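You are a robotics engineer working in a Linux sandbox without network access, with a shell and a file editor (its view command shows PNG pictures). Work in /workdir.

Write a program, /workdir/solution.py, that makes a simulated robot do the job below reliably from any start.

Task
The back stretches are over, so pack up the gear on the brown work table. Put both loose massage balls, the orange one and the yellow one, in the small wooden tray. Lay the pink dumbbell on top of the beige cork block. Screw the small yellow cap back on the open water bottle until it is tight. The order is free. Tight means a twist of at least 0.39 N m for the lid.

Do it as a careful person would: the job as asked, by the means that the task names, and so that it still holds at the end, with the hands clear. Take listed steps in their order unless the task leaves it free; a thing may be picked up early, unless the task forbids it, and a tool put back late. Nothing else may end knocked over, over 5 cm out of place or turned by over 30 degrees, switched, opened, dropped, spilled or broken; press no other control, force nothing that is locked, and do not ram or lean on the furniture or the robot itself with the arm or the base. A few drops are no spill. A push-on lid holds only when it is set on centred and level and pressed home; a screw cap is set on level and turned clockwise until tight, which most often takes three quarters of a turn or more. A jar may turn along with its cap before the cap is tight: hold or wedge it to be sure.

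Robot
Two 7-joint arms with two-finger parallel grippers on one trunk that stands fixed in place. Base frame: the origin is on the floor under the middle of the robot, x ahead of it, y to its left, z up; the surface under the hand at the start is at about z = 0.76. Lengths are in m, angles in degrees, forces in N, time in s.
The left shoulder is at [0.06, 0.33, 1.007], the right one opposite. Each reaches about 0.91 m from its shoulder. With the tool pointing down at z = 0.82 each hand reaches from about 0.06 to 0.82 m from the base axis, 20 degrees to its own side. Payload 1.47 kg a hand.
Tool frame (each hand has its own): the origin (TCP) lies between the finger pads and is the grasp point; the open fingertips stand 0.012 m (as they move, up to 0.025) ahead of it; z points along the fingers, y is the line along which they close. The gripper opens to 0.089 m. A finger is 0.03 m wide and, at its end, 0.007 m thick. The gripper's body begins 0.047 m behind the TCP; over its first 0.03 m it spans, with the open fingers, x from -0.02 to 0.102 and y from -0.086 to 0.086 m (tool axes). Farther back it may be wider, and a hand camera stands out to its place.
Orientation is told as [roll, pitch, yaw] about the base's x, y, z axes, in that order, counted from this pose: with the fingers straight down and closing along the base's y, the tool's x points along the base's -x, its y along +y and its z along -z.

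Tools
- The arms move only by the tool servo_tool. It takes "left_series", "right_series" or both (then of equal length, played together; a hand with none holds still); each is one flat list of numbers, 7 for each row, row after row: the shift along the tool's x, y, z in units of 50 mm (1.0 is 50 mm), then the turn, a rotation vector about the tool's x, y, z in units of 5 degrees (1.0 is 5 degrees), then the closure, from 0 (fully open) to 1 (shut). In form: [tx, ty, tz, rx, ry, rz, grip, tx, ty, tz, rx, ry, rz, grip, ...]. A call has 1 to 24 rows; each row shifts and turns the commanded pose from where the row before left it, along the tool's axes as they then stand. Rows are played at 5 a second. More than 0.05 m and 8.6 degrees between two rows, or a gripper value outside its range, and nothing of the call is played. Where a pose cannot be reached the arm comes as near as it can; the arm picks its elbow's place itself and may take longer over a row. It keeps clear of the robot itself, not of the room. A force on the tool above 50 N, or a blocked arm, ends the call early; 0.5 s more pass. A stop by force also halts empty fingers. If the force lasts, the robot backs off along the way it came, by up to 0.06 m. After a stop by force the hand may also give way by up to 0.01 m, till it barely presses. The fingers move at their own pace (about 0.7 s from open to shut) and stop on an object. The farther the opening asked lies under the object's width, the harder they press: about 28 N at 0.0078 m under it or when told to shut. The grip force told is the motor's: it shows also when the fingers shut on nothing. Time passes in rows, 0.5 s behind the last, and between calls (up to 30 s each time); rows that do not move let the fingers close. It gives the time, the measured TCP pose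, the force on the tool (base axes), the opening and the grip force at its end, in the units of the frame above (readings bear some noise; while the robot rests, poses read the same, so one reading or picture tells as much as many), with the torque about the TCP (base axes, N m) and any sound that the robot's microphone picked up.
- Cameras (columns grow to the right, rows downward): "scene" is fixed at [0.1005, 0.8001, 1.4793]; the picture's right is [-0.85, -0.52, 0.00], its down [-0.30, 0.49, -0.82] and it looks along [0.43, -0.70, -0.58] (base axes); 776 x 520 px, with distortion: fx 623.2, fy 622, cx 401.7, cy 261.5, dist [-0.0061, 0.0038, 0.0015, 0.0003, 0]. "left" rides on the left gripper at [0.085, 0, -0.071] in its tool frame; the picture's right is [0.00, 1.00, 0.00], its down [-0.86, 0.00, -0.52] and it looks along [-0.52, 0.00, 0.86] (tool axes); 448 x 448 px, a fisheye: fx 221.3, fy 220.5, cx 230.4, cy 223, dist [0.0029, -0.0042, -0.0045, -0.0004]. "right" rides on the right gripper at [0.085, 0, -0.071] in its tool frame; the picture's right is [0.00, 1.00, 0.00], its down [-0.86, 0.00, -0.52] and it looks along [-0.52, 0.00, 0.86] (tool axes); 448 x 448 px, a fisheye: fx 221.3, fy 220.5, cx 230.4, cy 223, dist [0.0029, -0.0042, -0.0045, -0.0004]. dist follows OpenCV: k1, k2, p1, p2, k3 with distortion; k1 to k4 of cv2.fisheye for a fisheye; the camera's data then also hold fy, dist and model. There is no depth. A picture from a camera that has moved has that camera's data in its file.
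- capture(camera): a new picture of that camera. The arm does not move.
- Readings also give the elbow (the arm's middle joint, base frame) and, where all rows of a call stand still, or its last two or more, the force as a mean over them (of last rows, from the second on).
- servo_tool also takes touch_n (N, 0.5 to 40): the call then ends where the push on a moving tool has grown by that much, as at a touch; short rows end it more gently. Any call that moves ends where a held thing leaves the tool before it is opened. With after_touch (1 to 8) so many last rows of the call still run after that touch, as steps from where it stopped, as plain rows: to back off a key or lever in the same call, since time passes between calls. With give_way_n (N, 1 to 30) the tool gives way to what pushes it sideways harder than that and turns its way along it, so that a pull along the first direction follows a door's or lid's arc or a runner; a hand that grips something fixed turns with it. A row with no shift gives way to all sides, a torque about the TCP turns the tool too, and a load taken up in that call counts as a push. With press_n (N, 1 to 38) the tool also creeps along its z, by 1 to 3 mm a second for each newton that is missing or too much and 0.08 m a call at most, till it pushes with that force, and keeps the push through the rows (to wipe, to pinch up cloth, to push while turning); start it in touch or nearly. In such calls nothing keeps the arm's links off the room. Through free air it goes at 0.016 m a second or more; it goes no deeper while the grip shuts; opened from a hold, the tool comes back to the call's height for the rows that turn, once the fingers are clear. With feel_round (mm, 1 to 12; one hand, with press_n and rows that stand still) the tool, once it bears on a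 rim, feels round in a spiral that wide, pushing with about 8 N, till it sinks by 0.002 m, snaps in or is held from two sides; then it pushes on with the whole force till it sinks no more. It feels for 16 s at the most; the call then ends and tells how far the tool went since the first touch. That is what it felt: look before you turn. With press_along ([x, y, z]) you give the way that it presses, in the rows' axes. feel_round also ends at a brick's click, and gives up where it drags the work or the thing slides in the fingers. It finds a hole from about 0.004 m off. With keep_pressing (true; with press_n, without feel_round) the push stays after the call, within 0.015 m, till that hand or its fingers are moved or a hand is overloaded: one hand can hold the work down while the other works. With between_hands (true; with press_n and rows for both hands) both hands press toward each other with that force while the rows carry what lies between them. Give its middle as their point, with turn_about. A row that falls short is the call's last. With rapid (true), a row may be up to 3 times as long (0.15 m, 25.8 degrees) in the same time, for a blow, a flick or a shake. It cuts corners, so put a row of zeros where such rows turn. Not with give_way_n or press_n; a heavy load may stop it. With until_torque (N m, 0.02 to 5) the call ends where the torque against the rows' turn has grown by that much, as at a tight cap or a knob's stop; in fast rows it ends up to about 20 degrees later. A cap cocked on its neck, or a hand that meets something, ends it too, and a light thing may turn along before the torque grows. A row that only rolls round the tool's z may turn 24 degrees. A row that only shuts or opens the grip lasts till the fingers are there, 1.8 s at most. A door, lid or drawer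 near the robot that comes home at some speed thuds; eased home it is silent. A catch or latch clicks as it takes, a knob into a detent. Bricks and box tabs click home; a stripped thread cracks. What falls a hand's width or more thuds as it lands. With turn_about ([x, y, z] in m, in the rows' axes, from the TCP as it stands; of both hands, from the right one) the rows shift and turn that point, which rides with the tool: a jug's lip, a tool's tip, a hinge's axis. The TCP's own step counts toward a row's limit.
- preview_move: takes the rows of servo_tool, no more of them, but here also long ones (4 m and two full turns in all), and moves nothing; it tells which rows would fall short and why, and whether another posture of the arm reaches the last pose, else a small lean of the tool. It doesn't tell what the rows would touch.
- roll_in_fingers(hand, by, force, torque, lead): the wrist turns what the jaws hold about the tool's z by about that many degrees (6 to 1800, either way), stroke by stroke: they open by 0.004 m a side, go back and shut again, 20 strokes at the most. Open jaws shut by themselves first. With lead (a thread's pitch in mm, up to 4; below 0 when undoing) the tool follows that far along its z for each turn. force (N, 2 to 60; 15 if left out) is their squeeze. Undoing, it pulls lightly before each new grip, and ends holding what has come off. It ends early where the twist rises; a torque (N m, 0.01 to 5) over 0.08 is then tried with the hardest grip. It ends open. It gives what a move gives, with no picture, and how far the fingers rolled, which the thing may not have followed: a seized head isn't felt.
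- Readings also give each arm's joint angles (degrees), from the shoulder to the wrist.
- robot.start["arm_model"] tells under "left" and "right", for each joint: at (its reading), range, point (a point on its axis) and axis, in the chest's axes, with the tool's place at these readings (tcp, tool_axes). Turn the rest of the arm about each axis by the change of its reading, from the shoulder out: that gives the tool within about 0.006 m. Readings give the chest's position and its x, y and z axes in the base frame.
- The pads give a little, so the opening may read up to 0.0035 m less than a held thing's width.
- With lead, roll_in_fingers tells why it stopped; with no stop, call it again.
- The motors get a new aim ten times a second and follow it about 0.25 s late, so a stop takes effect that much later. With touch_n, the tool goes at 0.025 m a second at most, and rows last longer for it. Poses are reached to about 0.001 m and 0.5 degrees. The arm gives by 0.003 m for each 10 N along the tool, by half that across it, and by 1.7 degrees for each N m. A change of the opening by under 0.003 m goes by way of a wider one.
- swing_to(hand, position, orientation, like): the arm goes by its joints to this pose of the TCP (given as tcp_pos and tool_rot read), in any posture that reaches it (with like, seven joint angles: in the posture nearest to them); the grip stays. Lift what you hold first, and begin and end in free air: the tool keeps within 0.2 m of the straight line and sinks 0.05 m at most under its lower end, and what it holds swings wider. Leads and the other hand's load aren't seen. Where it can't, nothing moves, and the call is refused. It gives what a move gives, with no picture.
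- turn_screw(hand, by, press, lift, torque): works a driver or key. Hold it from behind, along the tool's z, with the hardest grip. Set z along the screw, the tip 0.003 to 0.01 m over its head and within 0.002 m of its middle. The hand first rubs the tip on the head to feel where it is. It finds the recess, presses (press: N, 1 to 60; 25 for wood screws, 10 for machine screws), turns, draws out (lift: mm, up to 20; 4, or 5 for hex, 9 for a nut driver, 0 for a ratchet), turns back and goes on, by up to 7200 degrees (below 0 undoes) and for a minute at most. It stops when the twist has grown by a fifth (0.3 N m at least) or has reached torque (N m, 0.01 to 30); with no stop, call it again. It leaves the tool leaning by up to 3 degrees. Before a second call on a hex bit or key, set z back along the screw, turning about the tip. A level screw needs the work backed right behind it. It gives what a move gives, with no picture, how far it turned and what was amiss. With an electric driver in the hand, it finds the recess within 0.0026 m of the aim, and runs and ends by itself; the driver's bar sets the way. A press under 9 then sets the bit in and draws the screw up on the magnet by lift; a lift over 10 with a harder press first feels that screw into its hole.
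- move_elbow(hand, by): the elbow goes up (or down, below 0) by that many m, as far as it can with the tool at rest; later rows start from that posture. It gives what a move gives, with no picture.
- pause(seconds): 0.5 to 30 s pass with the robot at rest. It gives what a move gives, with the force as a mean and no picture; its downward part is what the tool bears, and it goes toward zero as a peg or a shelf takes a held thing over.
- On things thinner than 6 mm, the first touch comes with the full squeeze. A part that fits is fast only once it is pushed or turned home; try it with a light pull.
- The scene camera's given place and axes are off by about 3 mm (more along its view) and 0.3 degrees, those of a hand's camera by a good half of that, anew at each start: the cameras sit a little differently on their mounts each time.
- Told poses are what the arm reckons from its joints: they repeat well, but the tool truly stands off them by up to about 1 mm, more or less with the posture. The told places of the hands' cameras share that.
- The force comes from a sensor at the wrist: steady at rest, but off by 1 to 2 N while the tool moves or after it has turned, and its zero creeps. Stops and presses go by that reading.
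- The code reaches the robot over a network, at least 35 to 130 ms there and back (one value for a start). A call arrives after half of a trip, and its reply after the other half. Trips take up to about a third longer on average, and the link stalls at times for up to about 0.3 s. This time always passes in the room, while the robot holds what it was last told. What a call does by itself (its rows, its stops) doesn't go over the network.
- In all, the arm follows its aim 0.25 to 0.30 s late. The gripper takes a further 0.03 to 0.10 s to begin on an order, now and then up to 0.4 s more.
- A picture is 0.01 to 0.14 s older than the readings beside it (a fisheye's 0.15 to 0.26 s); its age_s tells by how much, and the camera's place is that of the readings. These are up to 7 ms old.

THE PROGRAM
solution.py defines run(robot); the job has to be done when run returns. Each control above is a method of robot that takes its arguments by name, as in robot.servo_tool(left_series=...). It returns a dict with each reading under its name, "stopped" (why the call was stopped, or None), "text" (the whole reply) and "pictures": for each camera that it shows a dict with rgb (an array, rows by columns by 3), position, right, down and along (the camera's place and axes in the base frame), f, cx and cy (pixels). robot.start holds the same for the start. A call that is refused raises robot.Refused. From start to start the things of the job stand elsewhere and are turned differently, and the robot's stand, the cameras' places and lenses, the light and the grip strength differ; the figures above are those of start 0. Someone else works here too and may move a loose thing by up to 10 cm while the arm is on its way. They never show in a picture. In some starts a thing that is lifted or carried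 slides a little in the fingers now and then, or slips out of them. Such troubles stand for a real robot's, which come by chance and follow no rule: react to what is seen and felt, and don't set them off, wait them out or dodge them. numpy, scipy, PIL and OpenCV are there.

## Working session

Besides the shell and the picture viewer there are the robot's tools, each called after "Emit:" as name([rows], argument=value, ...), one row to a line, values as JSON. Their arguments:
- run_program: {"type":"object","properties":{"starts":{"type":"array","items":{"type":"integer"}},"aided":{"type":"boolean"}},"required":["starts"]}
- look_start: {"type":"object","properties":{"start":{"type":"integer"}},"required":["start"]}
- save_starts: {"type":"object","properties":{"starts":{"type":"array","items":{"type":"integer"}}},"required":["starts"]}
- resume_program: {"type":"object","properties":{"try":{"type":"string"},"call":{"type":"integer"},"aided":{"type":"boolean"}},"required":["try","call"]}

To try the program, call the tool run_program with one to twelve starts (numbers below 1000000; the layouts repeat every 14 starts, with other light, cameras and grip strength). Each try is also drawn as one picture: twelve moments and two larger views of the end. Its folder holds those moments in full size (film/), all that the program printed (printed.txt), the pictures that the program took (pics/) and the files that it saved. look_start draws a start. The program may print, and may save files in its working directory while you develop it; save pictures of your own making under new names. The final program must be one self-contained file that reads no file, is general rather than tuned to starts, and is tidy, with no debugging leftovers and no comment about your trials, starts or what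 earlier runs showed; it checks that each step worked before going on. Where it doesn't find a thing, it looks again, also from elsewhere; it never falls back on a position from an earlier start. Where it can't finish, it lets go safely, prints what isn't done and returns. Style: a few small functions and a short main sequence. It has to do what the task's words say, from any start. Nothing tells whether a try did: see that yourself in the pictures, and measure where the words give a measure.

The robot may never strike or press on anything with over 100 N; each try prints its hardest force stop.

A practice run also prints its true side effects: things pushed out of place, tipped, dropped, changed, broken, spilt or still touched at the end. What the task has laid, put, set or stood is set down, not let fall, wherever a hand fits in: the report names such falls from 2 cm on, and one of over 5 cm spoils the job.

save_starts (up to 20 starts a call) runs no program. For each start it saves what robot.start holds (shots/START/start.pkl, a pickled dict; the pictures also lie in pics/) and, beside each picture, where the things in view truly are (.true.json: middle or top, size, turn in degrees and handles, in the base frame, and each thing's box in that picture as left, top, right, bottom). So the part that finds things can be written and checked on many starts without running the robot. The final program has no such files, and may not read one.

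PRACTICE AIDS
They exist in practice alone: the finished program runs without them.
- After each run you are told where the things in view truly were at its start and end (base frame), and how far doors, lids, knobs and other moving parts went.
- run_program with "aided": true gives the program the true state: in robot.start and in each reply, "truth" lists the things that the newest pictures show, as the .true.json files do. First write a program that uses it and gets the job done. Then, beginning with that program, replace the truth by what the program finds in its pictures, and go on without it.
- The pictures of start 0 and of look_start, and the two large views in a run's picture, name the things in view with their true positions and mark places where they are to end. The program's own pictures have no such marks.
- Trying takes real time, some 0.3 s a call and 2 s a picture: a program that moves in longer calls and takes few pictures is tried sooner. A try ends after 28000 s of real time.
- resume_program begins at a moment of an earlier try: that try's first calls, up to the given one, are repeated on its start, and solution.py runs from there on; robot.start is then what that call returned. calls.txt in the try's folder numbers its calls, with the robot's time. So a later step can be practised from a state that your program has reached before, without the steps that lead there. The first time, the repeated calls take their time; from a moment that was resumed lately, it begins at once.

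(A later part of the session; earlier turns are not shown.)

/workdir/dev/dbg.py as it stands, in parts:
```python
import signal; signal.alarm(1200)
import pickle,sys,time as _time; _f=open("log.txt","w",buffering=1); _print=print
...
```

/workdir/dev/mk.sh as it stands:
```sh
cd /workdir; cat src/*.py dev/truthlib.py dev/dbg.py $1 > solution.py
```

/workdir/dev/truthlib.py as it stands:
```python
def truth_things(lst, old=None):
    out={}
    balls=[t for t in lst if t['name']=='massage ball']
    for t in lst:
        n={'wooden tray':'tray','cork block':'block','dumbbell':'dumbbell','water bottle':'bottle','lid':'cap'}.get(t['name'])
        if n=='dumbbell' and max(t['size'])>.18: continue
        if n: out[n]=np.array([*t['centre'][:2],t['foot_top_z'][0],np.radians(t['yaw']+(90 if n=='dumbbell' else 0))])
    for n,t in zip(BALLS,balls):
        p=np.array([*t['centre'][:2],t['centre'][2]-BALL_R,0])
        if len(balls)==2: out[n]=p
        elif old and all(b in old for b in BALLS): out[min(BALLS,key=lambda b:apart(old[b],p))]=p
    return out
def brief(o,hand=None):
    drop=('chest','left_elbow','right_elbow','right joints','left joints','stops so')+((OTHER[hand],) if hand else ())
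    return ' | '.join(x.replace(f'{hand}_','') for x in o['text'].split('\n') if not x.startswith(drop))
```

Emit:
run_program(starts=[140,141,142,143,144,145,146,147,148,149,150,151])

```text
start 140: the program ran to its end; ended at 269 s after 146 calls; force stops 0; side effects: none; picture: runs/024_start140/film.png
truly, at the start (base frame, m): massage ball middle [0.437, 0.127, 0.791], turned 27.0 degrees; wooden tray middle [0.89, -0.028, 0.774], turned -89.0 degrees; massage ball middle [0.869, -0.224, 0.791], turned 93.0 degrees; dumbbell middle [0.701, 0.261, 0.785], turned 45.0 degrees; cork block middle [0.508, 0.328, 0.798], turned 95.0 degrees; water bottle middle [0.55, 0.086, 0.866], turned -107.0 degrees; lid middle [0.52, -0.17, 0.766], turned -90.0 degrees; timer dial middle [0.453, -0.378, 0.843], turned to 0.0 degrees (shut 0.0, open 240.0); timer start button middle [0.383, -0.378, 0.83], slid to -0.0 (shut 0.0, open 0.002); hold timer middle [0.42, -0.38, 0.795], turned 180.0 degrees
truly, at the end (base frame, m): massage ball middle [0.857, -0.002, 0.797], turned 50.0 degrees; wooden tray middle [0.862, -0.031, 0.774], turned -88.0 degrees; massage ball middle [0.872, -0.063, 0.797], turned 49.0 degrees; dumbbell middle [0.511, 0.33, 0.861], turned 6.0 degrees; cork block middle [0.508, 0.328, 0.798], turned 95.0 degrees; water bottle middle [0.549, 0.087, 0.866], turned -107.0 degrees; timer dial middle [0.453, -0.378, 0.843], turned to 0.0 degrees (shut 0.0, open 240.0); timer start button middle [0.383, -0.378, 0.83], slid to -0.0 (shut 0.0, open 0.002); hold timer middle [0.42, -0.38, 0.795], turned 180.0 degrees; massager power button middle [0.48, -0.53, 0.821], slid to -0.0 (shut 0.0, open 0.002); right massage head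 middle [0.413, -0.575, 0.832], turned to 0.0 degrees (shut 0.0, open 360.0); lid middle [0.549, 0.087, 0.97], turned -77.0 degrees; left massage head middle [0.541, -0.575, 0.832], turned to -0.0 degrees (shut 0.0, open 360.0); back massager middle [0.48, -0.57, 0.79], turned 180.0 degrees
truly, parts that move: timer dial turns from 0 (shut) to 240 (open) degrees: 0 at the start, 0 to 0 on the way, 0 at the end; timer start button slides from 0 (shut) to 2 (open) mm: -0 at the start, -0 to -0 on the way, -0 at the end; left massage head turns from 0 (shut) to 360 (open) degrees: -0 at the start, -0 to -0 on the way, -0 at the end; massager power button slides from 0 (shut) to 2 (open) mm: -0 at the start, -0 to -0 on the way, -0 at the end; right massage head turns from 0 (shut) to 360 (open) degrees: 0 at the start, 0 to 0 on the way, 0 at the end
The gear is packed up.

start 141: the program ran to its end; ended at 213 s after 127 calls; force stops 0; side effects: none; picture: runs/024_start141/film.png
truly, at the start (base frame, m): massage ball middle [0.543, -0.137, 0.791], turned 10.0 degrees; wooden tray middle [0.822, -0.168, 0.774], turned -60.0 degrees; massage ball middle [0.444, -0.289, 0.791], turned 7.0 degrees; dumbbell middle [0.806, 0.277, 0.785], turned -94.0 degrees; cork block middle [0.51, 0.219, 0.798], turned -45.0 degrees; water bottle middle [0.406, -0.105, 0.866], turned 35.0 degrees; timer start button middle [0.383, -0.478, 0.83], slid to -0.0 (shut 0.0, open 0.002); lid middle [0.52, -0.27, 0.766], turned -90.0 degrees; timer dial middle [0.453, -0.478, 0.843], turned to 0.0 degrees (shut 0.0, open 240.0); hold timer middle [0.42, -0.48, 0.795], turned 180.0 degrees
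truly, at the end (base frame, m): massage ball middle [0.84, -0.201, 0.797], turned 42.0 degrees; wooden tray middle [0.825, -0.173, 0.774], turned -60.0 degrees; massage ball middle [0.813, -0.136, 0.797], turned -51.0 degrees; dumbbell middle [0.509, 0.221, 0.861], turned -134.0 degrees; cork block middle [0.51, 0.219, 0.798], turned -45.0 degrees; water bottle middle [0.405, -0.105, 0.866], turned 33.0 degrees; timer dial middle [0.453, -0.478, 0.843], turned to 0.0 degrees (shut 0.0, open 240.0); timer start button middle [0.383, -0.478, 0.83], slid to -0.0 (shut 0.0, open 0.002); lid middle [0.405, -0.105, 0.97], turned 87.0 degrees; hold timer middle [0.42, -0.48, 0.795], turned 180.0 degrees; massager power button middle [0.48, -0.63, 0.821], slid to -0.0 (shut 0.0, open 0.002); right massage head middle [0.413, -0.675, 0.832], turned to 0.0 degrees (shut 0.0, open 360.0); left massage head middle [0.541, -0.675, 0.832], turned to -0.0 degrees (shut 0.0, open 360.0)
truly, parts that move: timer start button slides from 0 (shut) to 2 (open) mm: -0 at the start, -0 to -0 on the way, -0 at the end; timer dial turns from 0 (shut) to 240 (open) degrees: 0 at the start, 0 to 0 on the way, 0 at the end; massager power button slides from 0 (shut) to 2 (open) mm: -0 at the start, -0 to -0 on the way, -0 at the end; right massage head turns from 0 (shut) to 360 (open) degrees: 0 at the start, 0 to 0 on the way, 0 at the end; left massage head turns from 0 (shut) to 360 (open) degrees: -0 at the start, -0 to -0 on the way, -0 at the end
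The gear is packed up.

start 142: the program ran to its end; ended at 251 s after 152 calls; force stops 0; side effects: none; picture: runs/024_start142/film.png
truly, at the start (base frame, m): massage ball middle [0.734, -0.075, 0.791], turned 113.0 degrees; wooden tray middle [0.833, -0.282, 0.774], turned 174.0 degrees; massage ball middle [0.526, -0.08, 0.791], turned 120.0 degrees; dumbbell middle [0.516, 0.056, 0.785], turned -109.0 degrees; cork block middle [0.62, 0.259, 0.798], turned -29.0 degrees; water bottle middle [0.401, -0.115, 0.866], turned 91.0 degrees; timer start button middle [0.383, -0.428, 0.83], slid to -0.0 (shut 0.0, open 0.002); timer dial middle [0.453, -0.428, 0.843], turned to 0.0 degrees (shut 0.0, open 240.0); lid middle [0.52, -0.22, 0.766], turned -90.0 degrees
truly, at the end (base frame, m): massage ball middle [0.867, -0.285, 0.797], turned 120.0 degrees; wooden tray middle [0.832, -0.282, 0.774], turned 172.0 degrees; massage ball middle [0.796, -0.275, 0.797], turned 98.0 degrees; dumbbell middle [0.617, 0.257, 0.861], turned -119.0 degrees; cork block middle [0.62, 0.259, 0.798], turned -29.0 degrees; water bottle middle [0.402, -0.115, 0.866], turned 90.0 degrees; timer dial middle [0.453, -0.428, 0.843], turned to 0.0 degrees (shut 0.0, open 240.0); timer start button middle [0.383, -0.428, 0.83], slid to -0.0 (shut 0.0, open 0.002); lid middle [0.402, -0.115, 0.97], turned -93.0 degrees; hold timer middle [0.42, -0.43, 0.795], turned 180.0 degrees; massager power button middle [0.48, -0.58, 0.821], slid to -0.0 (shut 0.0, open 0.002); right massage head middle [0.413, -0.625, 0.832], turned to 0.0 degrees (shut 0.0, open 360.0); left massage head middle [0.541, -0.625, 0.832], turned to -0.0 degrees (shut 0.0, open 360.0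); back massager middle [0.48, -0.62, 0.79], turned 180.0 degrees
truly, parts that move: timer start button slides from 0 (shut) to 2 (open) mm: -0 at the start, -0 to -0 on the way, -0 at the end; timer dial turns from 0 (shut) to 240 (open) degrees: 0 at the start, 0 to 0 on the way, 0 at the end; left massage head turns from 0 (shut) to 360 (open) degrees: -0 at the start, -0 to -0 on the way, -0 at the end; massager power button slides from 0 (shut) to 2 (open) mm: -0 at the start, -0 to -0 on the way, -0 at the end; right massage head turns from 0 (shut) to 360 (open) degrees: 0 at the start, 0 to 0 on the way, 0 at the end
Looking again, since the dumbbell is not where it was.
The gear is packed up.

start 143: the program ran to its end; ended at 229 s after 129 calls; force stops 0; side effects: none; picture: runs/024_start143/film.png
truly, at the start (base frame, m): massage ball middle [0.405, -0.167, 0.791], turned -176.0 degrees; wooden tray middle [0.774, -0.109, 0.774], turned -137.0 degrees; massage ball middle [0.655, -0.373, 0.791], turned 29.0 degrees; dumbbell middle [0.832, 0.232, 0.785], turned -135.0 degrees; cork block middle [0.418, 0.217, 0.798], turned 88.0 degrees; water bottle middle [0.601, 0.072, 0.866], turned -97.0 degrees; timer start button middle [0.383, -0.428, 0.83], slid to -0.0 (shut 0.0, open 0.002); timer dial middle [0.453, -0.428, 0.843], turned to 0.0 degrees (shut 0.0, open 240.0)
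truly, at the end (base frame, m): massage ball middle [0.804, -0.083, 0.797], turned 133.0 degrees; wooden tray middle [0.773, -0.106, 0.774], turned -137.0 degrees; massage ball middle [0.749, -0.129, 0.797], turned 58.0 degrees; dumbbell middle [0.422, 0.213, 0.861], turned -3.0 degrees; cork block middle [0.418, 0.217, 0.798], turned 88.0 degrees; water bottle middle [0.602, 0.072, 0.866], turned -98.0 degrees; timer dial middle [0.453, -0.428, 0.843], turned to 0.0 degrees (shut 0.0, open 240.0); timer start button middle [0.383, -0.428, 0.83], slid to -0.0 (shut 0.0, open 0.002); hold timer middle [0.42, -0.43, 0.795], turned 180.0 degrees; massager power button middle [0.48, -0.58, 0.821], slid to -0.0 (shut 0.0, open 0.002); right massage head middle [0.413, -0.625, 0.832], turned to 0.0 degrees (shut 0.0, open 360.0); left massage head middle [0.541, -0.625, 0.832], turned to -0.0 degrees (shut 0.0, open 360.0); lid middle [0.602, 0.072, 0.97], turned -70.0 degrees; back massager middle [0.48, -0.62, 0.79], turned 180.0 degrees
truly, parts that move: timer start button slides from 0 (shut) to 2 (open) mm: -0 at the start, -0 to -0 on the way, -0 at the end; timer dial turns from 0 (shut) to 240 (open) degrees: 0 at the start, 0 to 0 on the way, 0 at the end; massager power button slides from 0 (shut) to 2 (open) mm: -0 at the start, -0 to -0 on the way, -0 at the end; right massage head turns from 0 (shut) to 360 (open) degrees: 0 at the start, 0 to 0 on the way, 0 at the end; left massage head turns from 0 (shut) to 360 (open) degrees: -0 at the start, -0 to -0 on the way, -0 at the end
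The gear is packed up.

start 144: the program ran to its end; ended at 275 s after 168 calls; force stops 0; side effects: none; picture: runs/024_start144/film.png
truly, at the start (base frame, m): massage ball middle [0.622, 0.002, 0.791], turned -136.0 degrees; wooden tray middle [0.818, -0.148, 0.774], turned -158.0 degrees; massage ball middle [0.764, -0.329, 0.791], turned 136.0 degrees; dumbbell middle [0.704, 0.256, 0.785], turned -3.0 degrees; cork block middle [0.454, 0.239, 0.798], turned 38.0 degrees; water bottle middle [0.378, 0.02, 0.866], turned -143.0 degrees; timer start button middle [0.383, -0.428, 0.83], slid to -0.0 (shut 0.0, open 0.002); timer dial middle [0.453, -0.428, 0.843], turned to 0.0 degrees (shut 0.0, open 240.0); lid middle [0.52, -0.22, 0.766], turned -90.0 degrees; hold timer middle [0.42, -0.43, 0.795], turned 180.0 degrees
truly, at the end (base frame, m): massage ball middle [0.851, -0.13, 0.797], turned -18.0 degrees; wooden tray middle [0.816, -0.144, 0.774], turned -157.0 degrees; massage ball middle [0.785, -0.158, 0.797], turned 144.0 degrees; dumbbell middle [0.457, 0.237, 0.861], turned -51.0 degrees; cork block middle [0.454, 0.239, 0.798], turned 38.0 degrees; water bottle middle [0.379, 0.021, 0.866], turned -143.0 degrees; timer dial middle [0.453, -0.428, 0.843], turned to 0.0 degrees (shut 0.0, open 240.0); timer start button middle [0.383, -0.428, 0.83], slid to -0.0 (shut 0.0, open 0.002); hold timer middle [0.42, -0.43, 0.795], turned 180.0 degrees; massager power button middle [0.48, -0.58, 0.821], slid to -0.0 (shut 0.0, open 0.002); right massage head middle [0.413, -0.625, 0.832], turned to 0.0 degrees (shut 0.0, open 360.0); left massage head middle [0.541, -0.625, 0.832], turned to -0.0 degrees (shut 0.0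, open 360.0); lid middle [0.379, 0.021, 0.97], turned -10.0 degrees; back massager middle [0.48, -0.62, 0.79], turned 180.0 degrees
truly, parts that move: timer start button slides from 0 (shut) to 2 (open) mm: -0 at the start, -0 to -0 on the way, -0 at the end; timer dial turns from 0 (shut) to 240 (open) degrees: 0 at the start, 0 to 0 on the way, 0 at the end; massager power button slides from 0 (shut) to 2 (open) mm: -0 at the start, -0 to -0 on the way, -0 at the end; right massage head turns from 0 (shut) to 360 (open) degrees: 0 at the start, 0 to 0 on the way, 0 at the end; left massage head turns from 0 (shut) to 360 (open) degrees: -0 at the start, -0 to -0 on the way, -0 at the end
Looking again, since the orange ball is not where it was.
The gear is packed up.

start 145: the program ran to its end; ended at 347 s after 221 calls; force stops 0; side effects: none; picture: runs/024_start145/film.png
truly, at the start (base frame, m): massage ball middle [0.488, 0.158, 0.791], turned 62.0 degrees; wooden tray middle [0.824, -0.152, 0.774], turned -77.0 degrees; massage ball middle [0.629, -0.074, 0.791], turned -1.0 degrees; dumbbell middle [0.684, 0.179, 0.785], turned -68.0 degrees; cork block middle [0.564, 0.388, 0.798], turned -39.0 degrees; water bottle middle [0.416, 0.026, 0.866], turned 170.0 degrees; lid middle [0.52, -0.17, 0.766], turned -90.0 degrees; timer dial middle [0.453, -0.378, 0.843], turned to 0.0 degrees (shut 0.0, open 240.0); timer start button middle [0.383, -0.378, 0.83], slid to -0.0 (shut 0.0, open 0.002); hold timer middle [0.42, -0.38, 0.795], turned 180.0 degrees
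truly, at the end (base frame, m): massage ball middle [0.813, -0.113, 0.797], turned 1.0 degrees; wooden tray middle [0.822, -0.154, 0.774], turned -78.0 degrees; massage ball middle [0.833, -0.173, 0.797], turned -82.0 degrees; dumbbell middle [0.573, 0.396, 0.861], turned 42.0 degrees; cork block middle [0.564, 0.388, 0.798], turned -39.0 degrees; water bottle middle [0.413, 0.026, 0.866], turned 168.0 degrees; timer dial middle [0.453, -0.378, 0.843], turned to 0.0 degrees (shut 0.0, open 240.0); timer start button middle [0.383, -0.378, 0.83], slid to -0.0 (shut 0.0, open 0.002); hold timer middle [0.42, -0.38, 0.795], turned 180.0 degrees; massager power button middle [0.48, -0.53, 0.821], slid to -0.0 (shut 0.0, open 0.002); right massage head middle [0.413, -0.575, 0.832], turned to 0.0 degrees (shut 0.0, open 360.0); left massage head middle [0.541, -0.575, 0.832], turned to -0.0 degrees (shut 0.0, open 360.0); back massager middle [0.48, -0.57, 0.79], turned 180.0 degrees; lid middle [0.413, 0.026, 0.97], turned 69.0 degrees
truly, parts that move: timer dial turns from 0 (shut) to 240 (open) degrees: 0 at the start, 0 to 0 on the way, 0 at the end; timer start button slides from 0 (shut) to 2 (open) mm: -0 at the start, -0 to -0 on the way, -0 at the end; massager power button slides from 0 (shut) to 2 (open) mm: -0 at the start, -0 to -0 on the way, -0 at the end; right massage head turns from 0 (shut) to 360 (open) degrees: 0 at the start, 0 to 0 on the way, 0 at the end; left massage head turns from 0 (shut) to 360 (open) degrees: -0 at the start, -0 to -0 on the way, -0 at the end
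Looking again, since the left hand did not arrive: stopped in row 7 (left hand): the held thing left the tool; the commanded pose is now the measured one.
Looking again, since the dumbbell is not where it was.
Looking again, since the block is not where it was.
Looking again, since the block is not where it was.
The gear is packed up.

start 146: the program ran to its end; ended at 859 s after 469 calls; force stops 0; side effects: none; picture: runs/024_start146/film.png
truly, at the start (base frame, m): massage ball middle [0.502, 0.071, 0.791], turned -177.0 degrees; wooden tray middle [0.687, -0.01, 0.774], turned 163.0 degrees; massage ball middle [0.558, -0.421, 0.791], turned 87.0 degrees; dumbbell middle [0.825, 0.325, 0.785], turned 54.0 degrees; cork block middle [0.489, 0.306, 0.798], turned 128.0 degrees; water bottle middle [0.405, -0.258, 0.866], turned 161.0 degrees; timer start button middle [0.383, -0.428, 0.83], slid to -0.0 (shut 0.0, open 0.002); timer dial middle [0.453, -0.428, 0.843], turned to 0.0 degrees (shut 0.0, open 240.0); lid middle [0.52, -0.22, 0.766], turned -90.0 degrees
truly, at the end (base frame, m): massage ball middle [0.722, -0.02, 0.797], turned -179.0 degrees; wooden tray middle [0.687, -0.009, 0.774], turned 164.0 degrees; massage ball middle [0.656, -0.001, 0.797], turned 101.0 degrees; dumbbell middle [0.495, 0.306, 0.861], turned -143.0 degrees; cork block middle [0.489, 0.306, 0.798], turned 128.0 degrees; water bottle middle [0.407, -0.258, 0.866], turned 165.0 degrees; lid middle [0.407, -0.258, 0.97], turned 81.0 degrees; timer dial middle [0.453, -0.428, 0.843], turned to 0.0 degrees (shut 0.0, open 240.0); timer start button middle [0.383, -0.428, 0.83], slid to -0.0 (shut 0.0, open 0.002); hold timer middle [0.42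, -0.43, 0.795], turned 180.0 degrees; massager power button middle [0.48, -0.58, 0.821], slid to -0.0 (shut 0.0, open 0.002); right massage head middle [0.413, -0.625, 0.832], turned to 0.0 degrees (shut 0.0, open 360.0); left massage head middle [0.541, -0.625, 0.832], turned to -0.0 degrees (shut 0.0, open 360.0); back massager middle [0.48, -0.62, 0.79], turned 180.0 degrees
truly, parts that move: timer start button slides from 0 (shut) to 2 (open) mm: -0 at the start, -0 to -0 on the way, -0 at the end; timer dial turns from 0 (shut) to 240 (open) degrees: 0 at the start, 0 to 0 on the way, 0 at the end; massager power button slides from 0 (shut) to 2 (open) mm: -0 at the start, -0 to -0 on the way, -0 at the end; right massage head turns from 0 (shut) to 360 (open) degrees: 0 at the start, 0 to 0 on the way, 0 at the end; left massage head turns from 0 (shut) to 360 (open) degrees: -0 at the start, -0 to -0 on the way, -0 at the end
Looking again, since the bottle is not to be seen.
Looking again, since the bottle is not to be seen.
Looking again, since the bottle is not to be seen.
Looking again, since the bottle is not to be seen.
Looking again, since the bottle is not to be seen.
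Looking again, since the bottle is not to be seen.
The gear is packed up.

start 147: the program ran to its end; ended at 251 s after 149 calls; force stops 0; side effects: none; picture: runs/024_start147/film.png
truly, at the start (base frame, m): massage ball middle [0.43, -0.176, 0.791], turned -65.0 degrees; wooden tray middle [0.735, -0.047, 0.774], turned -21.0 degrees; massage ball middle [0.787, -0.374, 0.791], turned 27.0 degrees; dumbbell middle [0.688, 0.244, 0.785], turned 24.0 degrees; cork block middle [0.461, 0.294, 0.798], turned 130.0 degrees; water bottle middle [0.533, 0.078, 0.866], turned -174.0 degrees; lid middle [0.52, -0.22, 0.766], turned -90.0 degrees; timer start button middle [0.383, -0.428, 0.83], slid to -0.0 (shut 0.0, open 0.002); timer dial middle [0.453, -0.428, 0.843], turned to 0.0 degrees (shut 0.0, open 240.0); hold timer middle [0.42, -0.43, 0.795], turned 180.0 degrees
truly, at the end (base frame, m): massage ball middle [0.769, -0.063, 0.797], turned -63.0 degrees; wooden tray middle [0.734, -0.049, 0.774], turned -20.0 degrees; massage ball middle [0.701, -0.036, 0.797], turned 22.0 degrees; dumbbell middle [0.462, 0.296, 0.861], turned 40.0 degrees; cork block middle [0.461, 0.294, 0.798], turned 130.0 degrees; water bottle middle [0.534, 0.078, 0.866], turned -175.0 degrees; timer dial middle [0.453, -0.428, 0.843], turned to 0.0 degrees (shut 0.0, open 240.0); timer start button middle [0.383, -0.428, 0.83], slid to -0.0 (shut 0.0, open 0.002); hold timer middle [0.42, -0.43, 0.795], turned 180.0 degrees; massager power button middle [0.48, -0.58, 0.821], slid to -0.0 (shut 0.0, open 0.002); lid middle [0.534, 0.078, 0.97], turned -58.0 degrees; right massage head middle [0.413, -0.625, 0.832], turned to 0.0 degrees (shut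 0.0, open 360.0); left massage head middle [0.541, -0.625, 0.832], turned to -0.0 degrees (shut 0.0, open 360.0); back massager middle [0.48, -0.62, 0.79], turned 180.0 degrees
truly, parts that move: timer start button slides from 0 (shut) to 2 (open) mm: -0 at the start, -0 to -0 on the way, -0 at the end; timer dial turns from 0 (shut) to 240 (open) degrees: 0 at the start, 0 to 0 on the way, 0 at the end; massager power button slides from 0 (shut) to 2 (open) mm: -0 at the start, -0 to -0 on the way, -0 at the end; right massage head turns from 0 (shut) to 360 (open) degrees: 0 at the start, 0 to 0 on the way, 0 at the end; left massage head turns from 0 (shut) to 360 (open) degrees: -0 at the start, -0 to -0 on the way, -0 at the end
Looking again, since the tray is not where it was.
The gear is packed up.

start 148: the program ran to its end; ended at 217 s after 127 calls; force stops 0; side effects: none; picture: runs/024_start148/film.png
truly, at the start (base frame, m): massage ball middle [0.424, -0.197, 0.791], turned -10.0 degrees; wooden tray middle [0.619, -0.009, 0.774], turned -115.0 degrees; massage ball middle [0.858, -0.173, 0.791], turned 114.0 degrees; dumbbell middle [0.816, 0.272, 0.785], turned 122.0 degrees; cork block middle [0.552, 0.303, 0.798], turned -173.0 degrees; water bottle middle [0.403, 0.017, 0.866], turned -39.0 degrees
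truly, at the end (base frame, m): massage ball middle [0.603, -0.041, 0.797], turned 10.0 degrees; wooden tray middle [0.619, -0.009, 0.774], turned -115.0 degrees; massage ball middle [0.633, 0.022, 0.797], turned 161.0 degrees; dumbbell middle [0.55, 0.302, 0.861], turned 97.0 degrees; cork block middle [0.552, 0.303, 0.798], turned -173.0 degrees; water bottle middle [0.403, 0.017, 0.866], turned -39.0 degrees; timer dial middle [0.453, -0.428, 0.843], turned to 0.0 degrees (shut 0.0, open 240.0); timer start button middle [0.383, -0.428, 0.83], slid to -0.0 (shut 0.0, open 0.002); hold timer middle [0.42, -0.43, 0.795], turned 180.0 degrees; massager power button middle [0.48, -0.58, 0.821], slid to -0.0 (shut 0.0, open 0.002); right massage head middle [0.413, -0.625, 0.832], turned to 0.0 degrees (shut 0.0, open 360.0); left massage head middle [0.541, -0.625, 0.832], turned to -0.0 degrees (shut 0.0, open 360.0); lid middle [0.403, 0.017, 0.97], turned -30.0 degrees; back massager middle [0.48, -0.62, 0.79], turned 180.0 degrees
truly, parts that move: timer dial turns from 0 (shut) to 240 (open) degrees: 0 at the start, 0 to 0 on the way, 0 at the end; timer start button slides from 0 (shut) to 2 (open) mm: -0 at the start, -0 to -0 on the way, -0 at the end; massager power button slides from 0 (shut) to 2 (open) mm: -0 at the start, -0 to -0 on the way, -0 at the end; right massage head turns from 0 (shut) to 360 (open) degrees: 0 at the start, 0 to 0 on the way, 0 at the end; left massage head turns from 0 (shut) to 360 (open) degrees: -0 at the start, -0 to -0 on the way, -0 at the end
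The gear is packed up.

start 149: the program ran to its end; ended at 263 s after 149 calls; force stops 0; side effects: none; picture: runs/024_start149/film.png
truly, at the start (base frame, m): massage ball middle [0.438, 0.016, 0.791], turned 27.0 degrees; wooden tray middle [0.853, -0.168, 0.774], turned 164.0 degrees; massage ball middle [0.695, -0.024, 0.791], turned -105.0 degrees; dumbbell middle [0.616, 0.121, 0.785], turned -15.0 degrees; cork block middle [0.394, 0.304, 0.798], turned 96.0 degrees; water bottle middle [0.451, -0.16, 0.866], turned 99.0 degrees; timer start button middle [0.383, -0.378, 0.83], slid to -0.0 (shut 0.0, open 0.002); timer dial middle [0.453, -0.378, 0.843], turned to 0.0 degrees (shut 0.0, open 240.0); hold timer middle [0.42, -0.38, 0.795], turned 180.0 degrees; lid middle [0.52, -0.17, 0.766], turned -90.0 degrees
truly, at the end (base frame, m): massage ball middle [0.891, -0.171, 0.797], turned -5.0 degrees; wooden tray middle [0.854, -0.165, 0.774], turned 163.0 degrees; massage ball middle [0.821, -0.156, 0.797], turned -164.0 degrees; dumbbell middle [0.392, 0.306, 0.861], turned 6.0 degrees; cork block middle [0.394, 0.304, 0.798], turned 96.0 degrees; water bottle middle [0.451, -0.161, 0.866], turned 99.0 degrees; lid middle [0.451, -0.161, 0.97], turned -73.0 degrees; timer dial middle [0.453, -0.378, 0.843], turned to 0.0 degrees (shut 0.0, open 240.0); timer start button middle [0.383, -0.378, 0.83], slid to -0.0 (shut 0.0, open 0.002); hold timer middle [0.42, -0.38, 0.795], turned 180.0 degrees; massager power button middle [0.48, -0.53, 0.821], slid to -0.0 (shut 0.0, open 0.002); right massage head middle [0.413, -0.575, 0.832], turned to 0.0 degrees (shut 0.0, open 360.0); left massage head middle [0.541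, -0.575, 0.832], turned to -0.0 degrees (shut 0.0, open 360.0); back massager middle [0.48, -0.57, 0.79], turned 180.0 degrees
truly, parts that move: timer start button slides from 0 (shut) to 2 (open) mm: -0 at the start, -0 to -0 on the way, -0 at the end; timer dial turns from 0 (shut) to 240 (open) degrees: 0 at the start, 0 to 0 on the way, 0 at the end; massager power button slides from 0 (shut) to 2 (open) mm: -0 at the start, -0 to -0 on the way, -0 at the end; right massage head turns from 0 (shut) to 360 (open) degrees: 0 at the start, 0 to 0 on the way, 0 at the end; left massage head turns from 0 (shut) to 360 (open) degrees: -0 at the start, -0 to -0 on the way, -0 at the end
Looking again, since the block is not where it was.
The gear is packed up.

start 150: the program ran to its end; ended at 233 s after 133 calls; force stops 0; side effects: none; picture: runs/024_start150/film.png
truly, at the start (base frame, m): massage ball middle [0.443, -0.231, 0.791], turned 159.0 degrees; wooden tray middle [0.629, -0.044, 0.774], turned -99.0 degrees; massage ball middle [0.835, -0.288, 0.791], turned 42.0 degrees; dumbbell middle [0.788, 0.261, 0.785], turned -103.0 degrees; cork block middle [0.456, 0.152, 0.798], turned -12.0 degrees; water bottle middle [0.637, -0.253, 0.866], turned 89.0 degrees; timer start button middle [0.383, -0.428, 0.83], slid to -0.0 (shut 0.0, open 0.002); timer dial middle [0.453, -0.428, 0.843], turned to 0.0 degrees (shut 0.0, open 240.0); hold timer middle [0.42, -0.43, 0.795], turned 180.0 degrees; lid middle [0.52, -0.22, 0.766], turned -90.0 degrees
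truly, at the end (base frame, m): massage ball middle [0.634, -0.006, 0.797], turned 179.0 degrees; wooden tray middle [0.629, -0.044, 0.774], turned -99.0 degrees; massage ball middle [0.623, -0.078, 0.797], turned 77.0 degrees; dumbbell middle [0.456, 0.15, 0.861], turned -102.0 degrees; cork block middle [0.456, 0.152, 0.798], turned -12.0 degrees; water bottle middle [0.638, -0.253, 0.866], turned 89.0 degrees; timer dial middle [0.453, -0.428, 0.843], turned to 0.0 degrees (shut 0.0, open 240.0); lid middle [0.638, -0.253, 0.97], turned -46.0 degrees; timer start button middle [0.383, -0.428, 0.83], slid to -0.0 (shut 0.0, open 0.002); hold timer middle [0.42, -0.43, 0.795], turned 180.0 degrees; massager power button middle [0.48, -0.58, 0.821], slid to -0.0 (shut 0.0, open 0.002); right massage head middle [0.413, -0.625, 0.832], turned to 0.0 degrees (shut 0.0, open 360.0); left massage head middle [0.541, -0.625, 0.832], turned to -0.0 degrees (shut 0.0, open 360.0); back massager middle [0.48, -0.62, 0.79], turned 180.0 degrees
truly, parts that move: timer start button slides from 0 (shut) to 2 (open) mm: -0 at the start, -0 to -0 on the way, -0 at the end; timer dial turns from 0 (shut) to 240 (open) degrees: 0 at the start, 0 to 0 on the way, 0 at the end; massager power button slides from 0 (shut) to 2 (open) mm: -0 at the start, -0 to -0 on the way, -0 at the end; right massage head turns from 0 (shut) to 360 (open) degrees: 0 at the start, 0 to 0 on the way, 0 at the end; left massage head turns from 0 (shut) to 360 (open) degrees: -0 at the start, -0 to -0 on the way, -0 at the end
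The gear is packed up.

start 151: the program ran to its end; ended at 669 s after 419 calls; force stops 0; side effects: none; picture: runs/024_start151/film.png
truly, at the start (base frame, m): massage ball middle [0.517, -0.077, 0.791], turned -166.0 degrees; wooden tray middle [0.898, -0.049, 0.774], turned 161.0 degrees; massage ball middle [0.495, -0.291, 0.791], turned -96.0 degrees; dumbbell middle [0.684, -0.073, 0.785], turned -127.0 degrees; cork block middle [0.523, 0.098, 0.798], turned 169.0 degrees; water bottle middle [0.591, -0.341, 0.866], turned 46.0 degrees; timer start button middle [0.383, -0.428, 0.83], slid to -0.0 (shut 0.0, open 0.002); timer dial middle [0.453, -0.428, 0.843], turned to 0.0 degrees (shut 0.0, open 240.0)
truly, at the end (base frame, m): massage ball middle [0.886, -0.049, 0.797], turned 115.0 degrees; wooden tray middle [0.867, -0.045, 0.774], turned 158.0 degrees; massage ball middle [0.449, -0.129, 0.791], turned -86.0 degrees; dumbbell middle [0.523, 0.099, 0.861], turned -101.0 degrees; cork block middle [0.523, 0.098, 0.798], turned 169.0 degrees; water bottle middle [0.591, -0.34, 0.866], turned 50.0 degrees; lid middle [0.591, -0.34, 0.97], turned 86.0 degrees; timer dial middle [0.453, -0.428, 0.843], turned to 0.0 degrees (shut 0.0, open 240.0); timer start button middle [0.383, -0.428, 0.83], slid to -0.0 (shut 0.0, open 0.002); hold timer middle [0.42, -0.43, 0.795], turned -180.0 degrees; massager power button middle [0.48, -0.58, 0.821], slid to -0.0 (shut 0.0, open 0.002); right massage head middle [0.413, -0.625, 0.832], turned to 0.0 degrees (shut 0.0, open 360.0); left massage head middle [0.541, -0.625, 0.832], turned to -0.0 degrees (shut 0.0, open 360.0); back massager middle [0.48, -0.62, 0.79], turned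 180.0 degrees
truly, parts that move: timer start button slides from 0 (shut) to 2 (open) mm: -0 at the start, -0 to -0 on the way, -0 at the end; timer dial turns from 0 (shut) to 240 (open) degrees: 0 at the start, 0 to 0 on the way, 0 at the end; massager power button slides from 0 (shut) to 2 (open) mm: -0 at the start, -0 to -0 on the way, -0 at the end; right massage head turns from 0 (shut) to 360 (open) degrees: 0 at the start, 0 to 0 on the way, 0 at the end; left massage head turns from 0 (shut) to 360 (open) degrees: -0 at the start, -0 to -0 on the way, -0 at the end
Looking again, since no hand can get at the orange ball.
Looking again, since no hand can get at the orange ball.
Looking again, since no hand can get at the orange ball.
Looking again, since no hand can get at the orange ball.
Looking again, since no hand can get at the orange ball.
Looking again, since no hand can get at the orange ball.
Looking again, since no hand can get at the orange ball.
Not done: orange ball, yellow ball.
```

```bash
cd /workdir && cp solution.py dev/sol_v1.py && sed -i 's/signal.alarm(1200)/signal.alarm(1500)/' dev/dbg.py && sh dev/mk.sh
```

```text
(no output)
```

Emit:
run_program(starts=[142,145,146,147,149,151], aided=true)

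```text
start 142: the program ran to its end; ended at 241 s after 152 calls; force stops 0; side effects: none; picture: runs/025_start142/film.png
truly, at the start (base frame, m): massage ball middle [0.734, -0.075, 0.791], turned 113.0 degrees; wooden tray middle [0.833, -0.282, 0.774], turned 174.0 degrees; massage ball middle [0.526, -0.08, 0.791], turned 120.0 degrees; dumbbell middle [0.516, 0.056, 0.785], turned -109.0 degrees; cork block middle [0.62, 0.259, 0.798], turned -29.0 degrees; water bottle middle [0.401, -0.115, 0.866], turned 91.0 degrees; timer start button middle [0.383, -0.428, 0.83], slid to -0.0 (shut 0.0, open 0.002); timer dial middle [0.453, -0.428, 0.843], turned to 0.0 degrees (shut 0.0, open 240.0); lid middle [0.52, -0.22, 0.766], turned -90.0 degrees
truly, at the end (base frame, m): massage ball middle [0.866, -0.286, 0.797], turned 120.0 degrees; wooden tray middle [0.832, -0.281, 0.774], turned 173.0 degrees; massage ball middle [0.797, -0.276, 0.797], turned 84.0 degrees; dumbbell middle [0.616, 0.255, 0.861], turned -119.0 degrees; cork block middle [0.62, 0.259, 0.798], turned -29.0 degrees; water bottle middle [0.4, -0.115, 0.866], turned 83.0 degrees; timer dial middle [0.453, -0.428, 0.843], turned to 0.0 degrees (shut 0.0, open 240.0); timer start button middle [0.383, -0.428, 0.83], slid to -0.0 (shut 0.0, open 0.002); lid middle [0.4, -0.115, 0.97], turned 82.0 degrees; hold timer middle [0.42, -0.43, 0.795], turned 180.0 degrees; massager power button middle [0.48, -0.58, 0.821], slid to -0.0 (shut 0.0, open 0.002); right massage head middle [0.413, -0.625, 0.832], turned to 0.0 degrees (shut 0.0, open 360.0); left massage head middle [0.541, -0.625, 0.832], turned to -0.0 degrees (shut 0.0, open 360.0); back massager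 middle [0.48, -0.62, 0.79], turned 180.0 degrees
truly, parts that move: timer start button slides from 0 (shut) to 2 (open) mm: -0 at the start, -0 to -0 on the way, -0 at the end; timer dial turns from 0 (shut) to 240 (open) degrees: 0 at the start, 0 to 0 on the way, 0 at the end; left massage head turns from 0 (shut) to 360 (open) degrees: -0 at the start, -0 to -0 on the way, -0 at the end; massager power button slides from 0 (shut) to 2 (open) mm: -0 at the start, -0 to -0 on the way, -0 at the end; right massage head turns from 0 (shut) to 360 (open) degrees: 0 at the start, 0 to 0 on the way, 0 at the end
Looking again, since the dumbbell is not where it was.
The gear is packed up.

start 145: the program ran to its end; ended at 223 s after 129 calls; force stops 0; side effects: none; picture: runs/025_start145/film.png
truly, at the start (base frame, m): massage ball middle [0.488, 0.158, 0.791], turned 62.0 degrees; wooden tray middle [0.824, -0.152, 0.774], turned -77.0 degrees; massage ball middle [0.629, -0.074, 0.791], turned -1.0 degrees; dumbbell middle [0.684, 0.179, 0.785], turned -68.0 degrees; cork block middle [0.564, 0.388, 0.798], turned -39.0 degrees; water bottle middle [0.416, 0.026, 0.866], turned 170.0 degrees; lid middle [0.52, -0.17, 0.766], turned -90.0 degrees; timer dial middle [0.453, -0.378, 0.843], turned to 0.0 degrees (shut 0.0, open 240.0); timer start button middle [0.383, -0.378, 0.83], slid to -0.0 (shut 0.0, open 0.002); hold timer middle [0.42, -0.38, 0.795], turned 180.0 degrees
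truly, at the end (base frame, m): massage ball middle [0.815, -0.113, 0.797], turned 2.0 degrees; wooden tray middle [0.823, -0.153, 0.774], turned -78.0 degrees; massage ball middle [0.835, -0.178, 0.797], turned -81.0 degrees; dumbbell middle [0.566, 0.392, 0.861], turned -131.0 degrees; cork block middle [0.564, 0.388, 0.798], turned -39.0 degrees; water bottle middle [0.411, 0.026, 0.866], turned 170.0 degrees; timer dial middle [0.453, -0.378, 0.843], turned to 0.0 degrees (shut 0.0, open 240.0); timer start button middle [0.383, -0.378, 0.83], slid to -0.0 (shut 0.0, open 0.002); hold timer middle [0.42, -0.38, 0.795], turned 180.0 degrees; massager power button middle [0.48, -0.53, 0.821], slid to -0.0 (shut 0.0, open 0.002); right massage head middle [0.413, -0.575, 0.832], turned to 0.0 degrees (shut 0.0, open 360.0); left massage head middle [0.541, -0.575, 0.832], turned to -0.0 degrees (shut 0.0, open 360.0); back massager middle [0.48, -0.57, 0.79], turned 180.0 degrees; lid middle [0.411, 0.026, 0.97], turned 72.0 degrees
truly, parts that move: timer dial turns from 0 (shut) to 240 (open) degrees: 0 at the start, 0 to 0 on the way, 0 at the end; timer start button slides from 0 (shut) to 2 (open) mm: -0 at the start, -0 to -0 on the way, -0 at the end; massager power button slides from 0 (shut) to 2 (open) mm: -0 at the start, -0 to -0 on the way, -0 at the end; right massage head turns from 0 (shut) to 360 (open) degrees: 0 at the start, 0 to 0 on the way, 0 at the end; left massage head turns from 0 (shut) to 360 (open) degrees: -0 at the start, -0 to -0 on the way, -0 at the end
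The gear is packed up.

start 146: the program ran to its end; ended at 430 s after 244 calls; force stops 0; side effects: none; picture: runs/025_start146/film.png
truly, at the start (base frame, m): massage ball middle [0.502, 0.071, 0.791], turned -177.0 degrees; wooden tray middle [0.687, -0.01, 0.774], turned 163.0 degrees; massage ball middle [0.558, -0.421, 0.791], turned 87.0 degrees; dumbbell middle [0.825, 0.325, 0.785], turned 54.0 degrees; cork block middle [0.489, 0.306, 0.798], turned 128.0 degrees; water bottle middle [0.405, -0.258, 0.866], turned 161.0 degrees; timer start button middle [0.383, -0.428, 0.83], slid to -0.0 (shut 0.0, open 0.002); timer dial middle [0.453, -0.428, 0.843], turned to 0.0 degrees (shut 0.0, open 240.0); lid middle [0.52, -0.22, 0.766], turned -90.0 degrees
truly, at the end (base frame, m): massage ball middle [0.722, -0.019, 0.797], turned -179.0 degrees; wooden tray middle [0.687, -0.009, 0.774], turned 164.0 degrees; massage ball middle [0.655, -0.002, 0.797], turned 101.0 degrees; dumbbell middle [0.493, 0.308, 0.861], turned -143.0 degrees; cork block middle [0.489, 0.306, 0.798], turned 128.0 degrees; water bottle middle [0.406, -0.258, 0.866], turned 165.0 degrees; lid middle [0.406, -0.258, 0.97], turned 82.0 degrees; timer dial middle [0.453, -0.428, 0.843], turned to 0.0 degrees (shut 0.0, open 240.0); timer start button middle [0.383, -0.428, 0.83], slid to -0.0 (shut 0.0, open 0.002); hold timer middle [0.42, -0.43, 0.795], turned 180.0 degrees; massager power button middle [0.48, -0.58, 0.821], slid to -0.0 (shut 0.0, open 0.002); right massage head middle [0.413, -0.625, 0.832], turned to 0.0 degrees (shut 0.0, open 360.0); left massage head middle [0.541, -0.625, 0.832], turned to -0.0 degrees (shut 0.0, open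 360.0); back massager middle [0.48, -0.62, 0.79], turned 180.0 degrees
truly, parts that move: timer start button slides from 0 (shut) to 2 (open) mm: -0 at the start, -0 to -0 on the way, -0 at the end; timer dial turns from 0 (shut) to 240 (open) degrees: 0 at the start, 0 to 0 on the way, 0 at the end; massager power button slides from 0 (shut) to 2 (open) mm: -0 at the start, -0 to -0 on the way, -0 at the end; right massage head turns from 0 (shut) to 360 (open) degrees: 0 at the start, 0 to 0 on the way, 0 at the end; left massage head turns from 0 (shut) to 360 (open) degrees: -0 at the start, -0 to -0 on the way, -0 at the end
Looking again, since the bottle is not to be seen.
Looking again, since the bottle is not to be seen.
The gear is packed up.

start 147: the program ran to its end; ended at 222 s after 127 calls; force stops 0; side effects: none; picture: runs/025_start147/film.png
truly, at the start (base frame, m): massage ball middle [0.43, -0.176, 0.791], turned -65.0 degrees; wooden tray middle [0.735, -0.047, 0.774], turned -21.0 degrees; massage ball middle [0.787, -0.374, 0.791], turned 27.0 degrees; dumbbell middle [0.688, 0.244, 0.785], turned 24.0 degrees; cork block middle [0.461, 0.294, 0.798], turned 130.0 degrees; water bottle middle [0.533, 0.078, 0.866], turned -174.0 degrees; lid middle [0.52, -0.22, 0.766], turned -90.0 degrees; timer start button middle [0.383, -0.428, 0.83], slid to -0.0 (shut 0.0, open 0.002); timer dial middle [0.453, -0.428, 0.843], turned to 0.0 degrees (shut 0.0, open 240.0); hold timer middle [0.42, -0.43, 0.795], turned 180.0 degrees
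truly, at the end (base frame, m): massage ball middle [0.767, -0.063, 0.797], turned -64.0 degrees; wooden tray middle [0.734, -0.05, 0.774], turned -20.0 degrees; massage ball middle [0.702, -0.037, 0.797], turned 23.0 degrees; dumbbell middle [0.462, 0.296, 0.861], turned 40.0 degrees; cork block middle [0.461, 0.294, 0.798], turned 130.0 degrees; water bottle middle [0.533, 0.078, 0.866], turned -174.0 degrees; timer dial middle [0.453, -0.428, 0.843], turned to 0.0 degrees (shut 0.0, open 240.0); timer start button middle [0.383, -0.428, 0.83], slid to -0.0 (shut 0.0, open 0.002); hold timer middle [0.42, -0.43, 0.795], turned 180.0 degrees; massager power button middle [0.48, -0.58, 0.821], slid to -0.0 (shut 0.0, open 0.002); lid middle [0.533, 0.078, 0.97], turned -57.0 degrees; right massage head middle [0.413, -0.625, 0.832], turned to 0.0 degrees (shut 0.0, open 360.0); left massage head middle [0.541, -0.625, 0.832], turned to -0.0 degrees (shut 0.0, open 360.0); back massager middle [0.48, -0.62, 0.79], turned 180.0 degrees
truly, parts that move: timer start button slides from 0 (shut) to 2 (open) mm: -0 at the start, -0 to -0 on the way, -0 at the end; timer dial turns from 0 (shut) to 240 (open) degrees: 0 at the start, 0 to 0 on the way, 0 at the end; massager power button slides from 0 (shut) to 2 (open) mm: -0 at the start, -0 to -0 on the way, -0 at the end; right massage head turns from 0 (shut) to 360 (open) degrees: 0 at the start, 0 to 0 on the way, 0 at the end; left massage head turns from 0 (shut) to 360 (open) degrees: -0 at the start, -0 to -0 on the way, -0 at the end
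The gear is packed up.

start 149: the program ran to its end; ended at 295 s after 181 calls; force stops 0; side effects: none; picture: runs/025_start149/film.png
truly, at the start (base frame, m): massage ball middle [0.438, 0.016, 0.791], turned 27.0 degrees; wooden tray middle [0.853, -0.168, 0.774], turned 164.0 degrees; massage ball middle [0.695, -0.024, 0.791], turned -105.0 degrees; dumbbell middle [0.616, 0.121, 0.785], turned -15.0 degrees; cork block middle [0.394, 0.304, 0.798], turned 96.0 degrees; water bottle middle [0.451, -0.16, 0.866], turned 99.0 degrees; timer start button middle [0.383, -0.378, 0.83], slid to -0.0 (shut 0.0, open 0.002); timer dial middle [0.453, -0.378, 0.843], turned to 0.0 degrees (shut 0.0, open 240.0); hold timer middle [0.42, -0.38, 0.795], turned 180.0 degrees; lid middle [0.52, -0.17, 0.766], turned -90.0 degrees
truly, at the end (base frame, m): massage ball middle [0.891, -0.175, 0.797], turned -4.0 degrees; wooden tray middle [0.856, -0.169, 0.774], turned 164.0 degrees; massage ball middle [0.822, -0.156, 0.797], turned -163.0 degrees; dumbbell middle [0.39, 0.306, 0.861], turned 5.0 degrees; cork block middle [0.394, 0.304, 0.798], turned 96.0 degrees; water bottle middle [0.449, -0.16, 0.866], turned 99.0 degrees; lid middle [0.449, -0.16, 0.97], turned 93.0 degrees; timer dial middle [0.453, -0.378, 0.843], turned to 0.0 degrees (shut 0.0, open 240.0); timer start button middle [0.383, -0.378, 0.83], slid to -0.0 (shut 0.0, open 0.002); hold timer middle [0.42, -0.38, 0.795], turned 180.0 degrees; massager power button middle [0.48, -0.53, 0.821], slid to -0.0 (shut 0.0, open 0.002); right massage head middle [0.413, -0.575, 0.832], turned to 0.0 degrees (shut 0.0, open 360.0); left massage head middle [0.541, -0.575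, 0.832], turned to -0.0 degrees (shut 0.0, open 360.0); back massager middle [0.48, -0.57, 0.79], turned 180.0 degrees
truly, parts that move: timer start button slides from 0 (shut) to 2 (open) mm: -0 at the start, -0 to -0 on the way, -0 at the end; timer dial turns from 0 (shut) to 240 (open) degrees: 0 at the start, 0 to 0 on the way, 0 at the end; massager power button slides from 0 (shut) to 2 (open) mm: -0 at the start, -0 to -0 on the way, -0 at the end; right massage head turns from 0 (shut) to 360 (open) degrees: 0 at the start, 0 to 0 on the way, 0 at the end; left massage head turns from 0 (shut) to 360 (open) degrees: -0 at the start, -0 to -0 on the way, -0 at the end
Looking again, since the left hand did not arrive: stopped in row 11 (left hand): the held thing left the tool; the commanded pose is now the measured one.
Looking again, since the block is not where it was.
The gear is packed up.

start 151: the program ran to its end; ended at 289 s after 164 calls; force stops 0; side effects: none; picture: runs/025_start151/film.png
truly, at the start (base frame, m): massage ball middle [0.517, -0.077, 0.791], turned -166.0 degrees; wooden tray middle [0.898, -0.049, 0.774], turned 161.0 degrees; massage ball middle [0.495, -0.291, 0.791], turned -96.0 degrees; dumbbell middle [0.684, -0.073, 0.785], turned -127.0 degrees; cork block middle [0.523, 0.098, 0.798], turned 169.0 degrees; water bottle middle [0.591, -0.341, 0.866], turned 46.0 degrees; timer start button middle [0.383, -0.428, 0.83], slid to -0.0 (shut 0.0, open 0.002); timer dial middle [0.453, -0.428, 0.843], turned to 0.0 degrees (shut 0.0, open 240.0)
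truly, at the end (base frame, m): massage ball middle [0.885, -0.063, 0.797], turned 113.0 degrees; wooden tray middle [0.863, -0.048, 0.774], turned 157.0 degrees; massage ball middle [0.828, -0.023, 0.797], turned -110.0 degrees; dumbbell middle [0.522, 0.099, 0.861], turned -101.0 degrees; cork block middle [0.523, 0.098, 0.798], turned 169.0 degrees; water bottle middle [0.591, -0.34, 0.866], turned 49.0 degrees; lid middle [0.591, -0.34, 0.97], turned -94.0 degrees; timer dial middle [0.453, -0.428, 0.843], turned to 0.0 degrees (shut 0.0, open 240.0); timer start button middle [0.383, -0.428, 0.83], slid to -0.0 (shut 0.0, open 0.002); hold timer middle [0.42, -0.43, 0.795], turned -180.0 degrees; massager power button middle [0.48, -0.58, 0.821], slid to -0.0 (shut 0.0, open 0.002); right massage head middle [0.413, -0.625, 0.832], turned to 0.0 degrees (shut 0.0, open 360.0); left massage head middle [0.541, -0.625, 0.832], turned to -0.0 degrees (shut 0.0, open 360.0); back massager middle [0.48, -0.62, 0.79], turned 180.0 degrees
truly, parts that move: timer start button slides from 0 (shut) to 2 (open) mm: -0 at the start, -0 to -0 on the way, -0 at the end; timer dial turns from 0 (shut) to 240 (open) degrees: 0 at the start, 0 to 0 on the way, 0 at the end; massager power button slides from 0 (shut) to 2 (open) mm: -0 at the start, -0 to -0 on the way, -0 at the end; right massage head turns from 0 (shut) to 360 (open) degrees: 0 at the start, 0 to 0 on the way, 0 at the end; left massage head turns from 0 (shut) to 360 (open) degrees: -0 at the start, -0 to -0 on the way, -0 at the end
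The gear is packed up.
```

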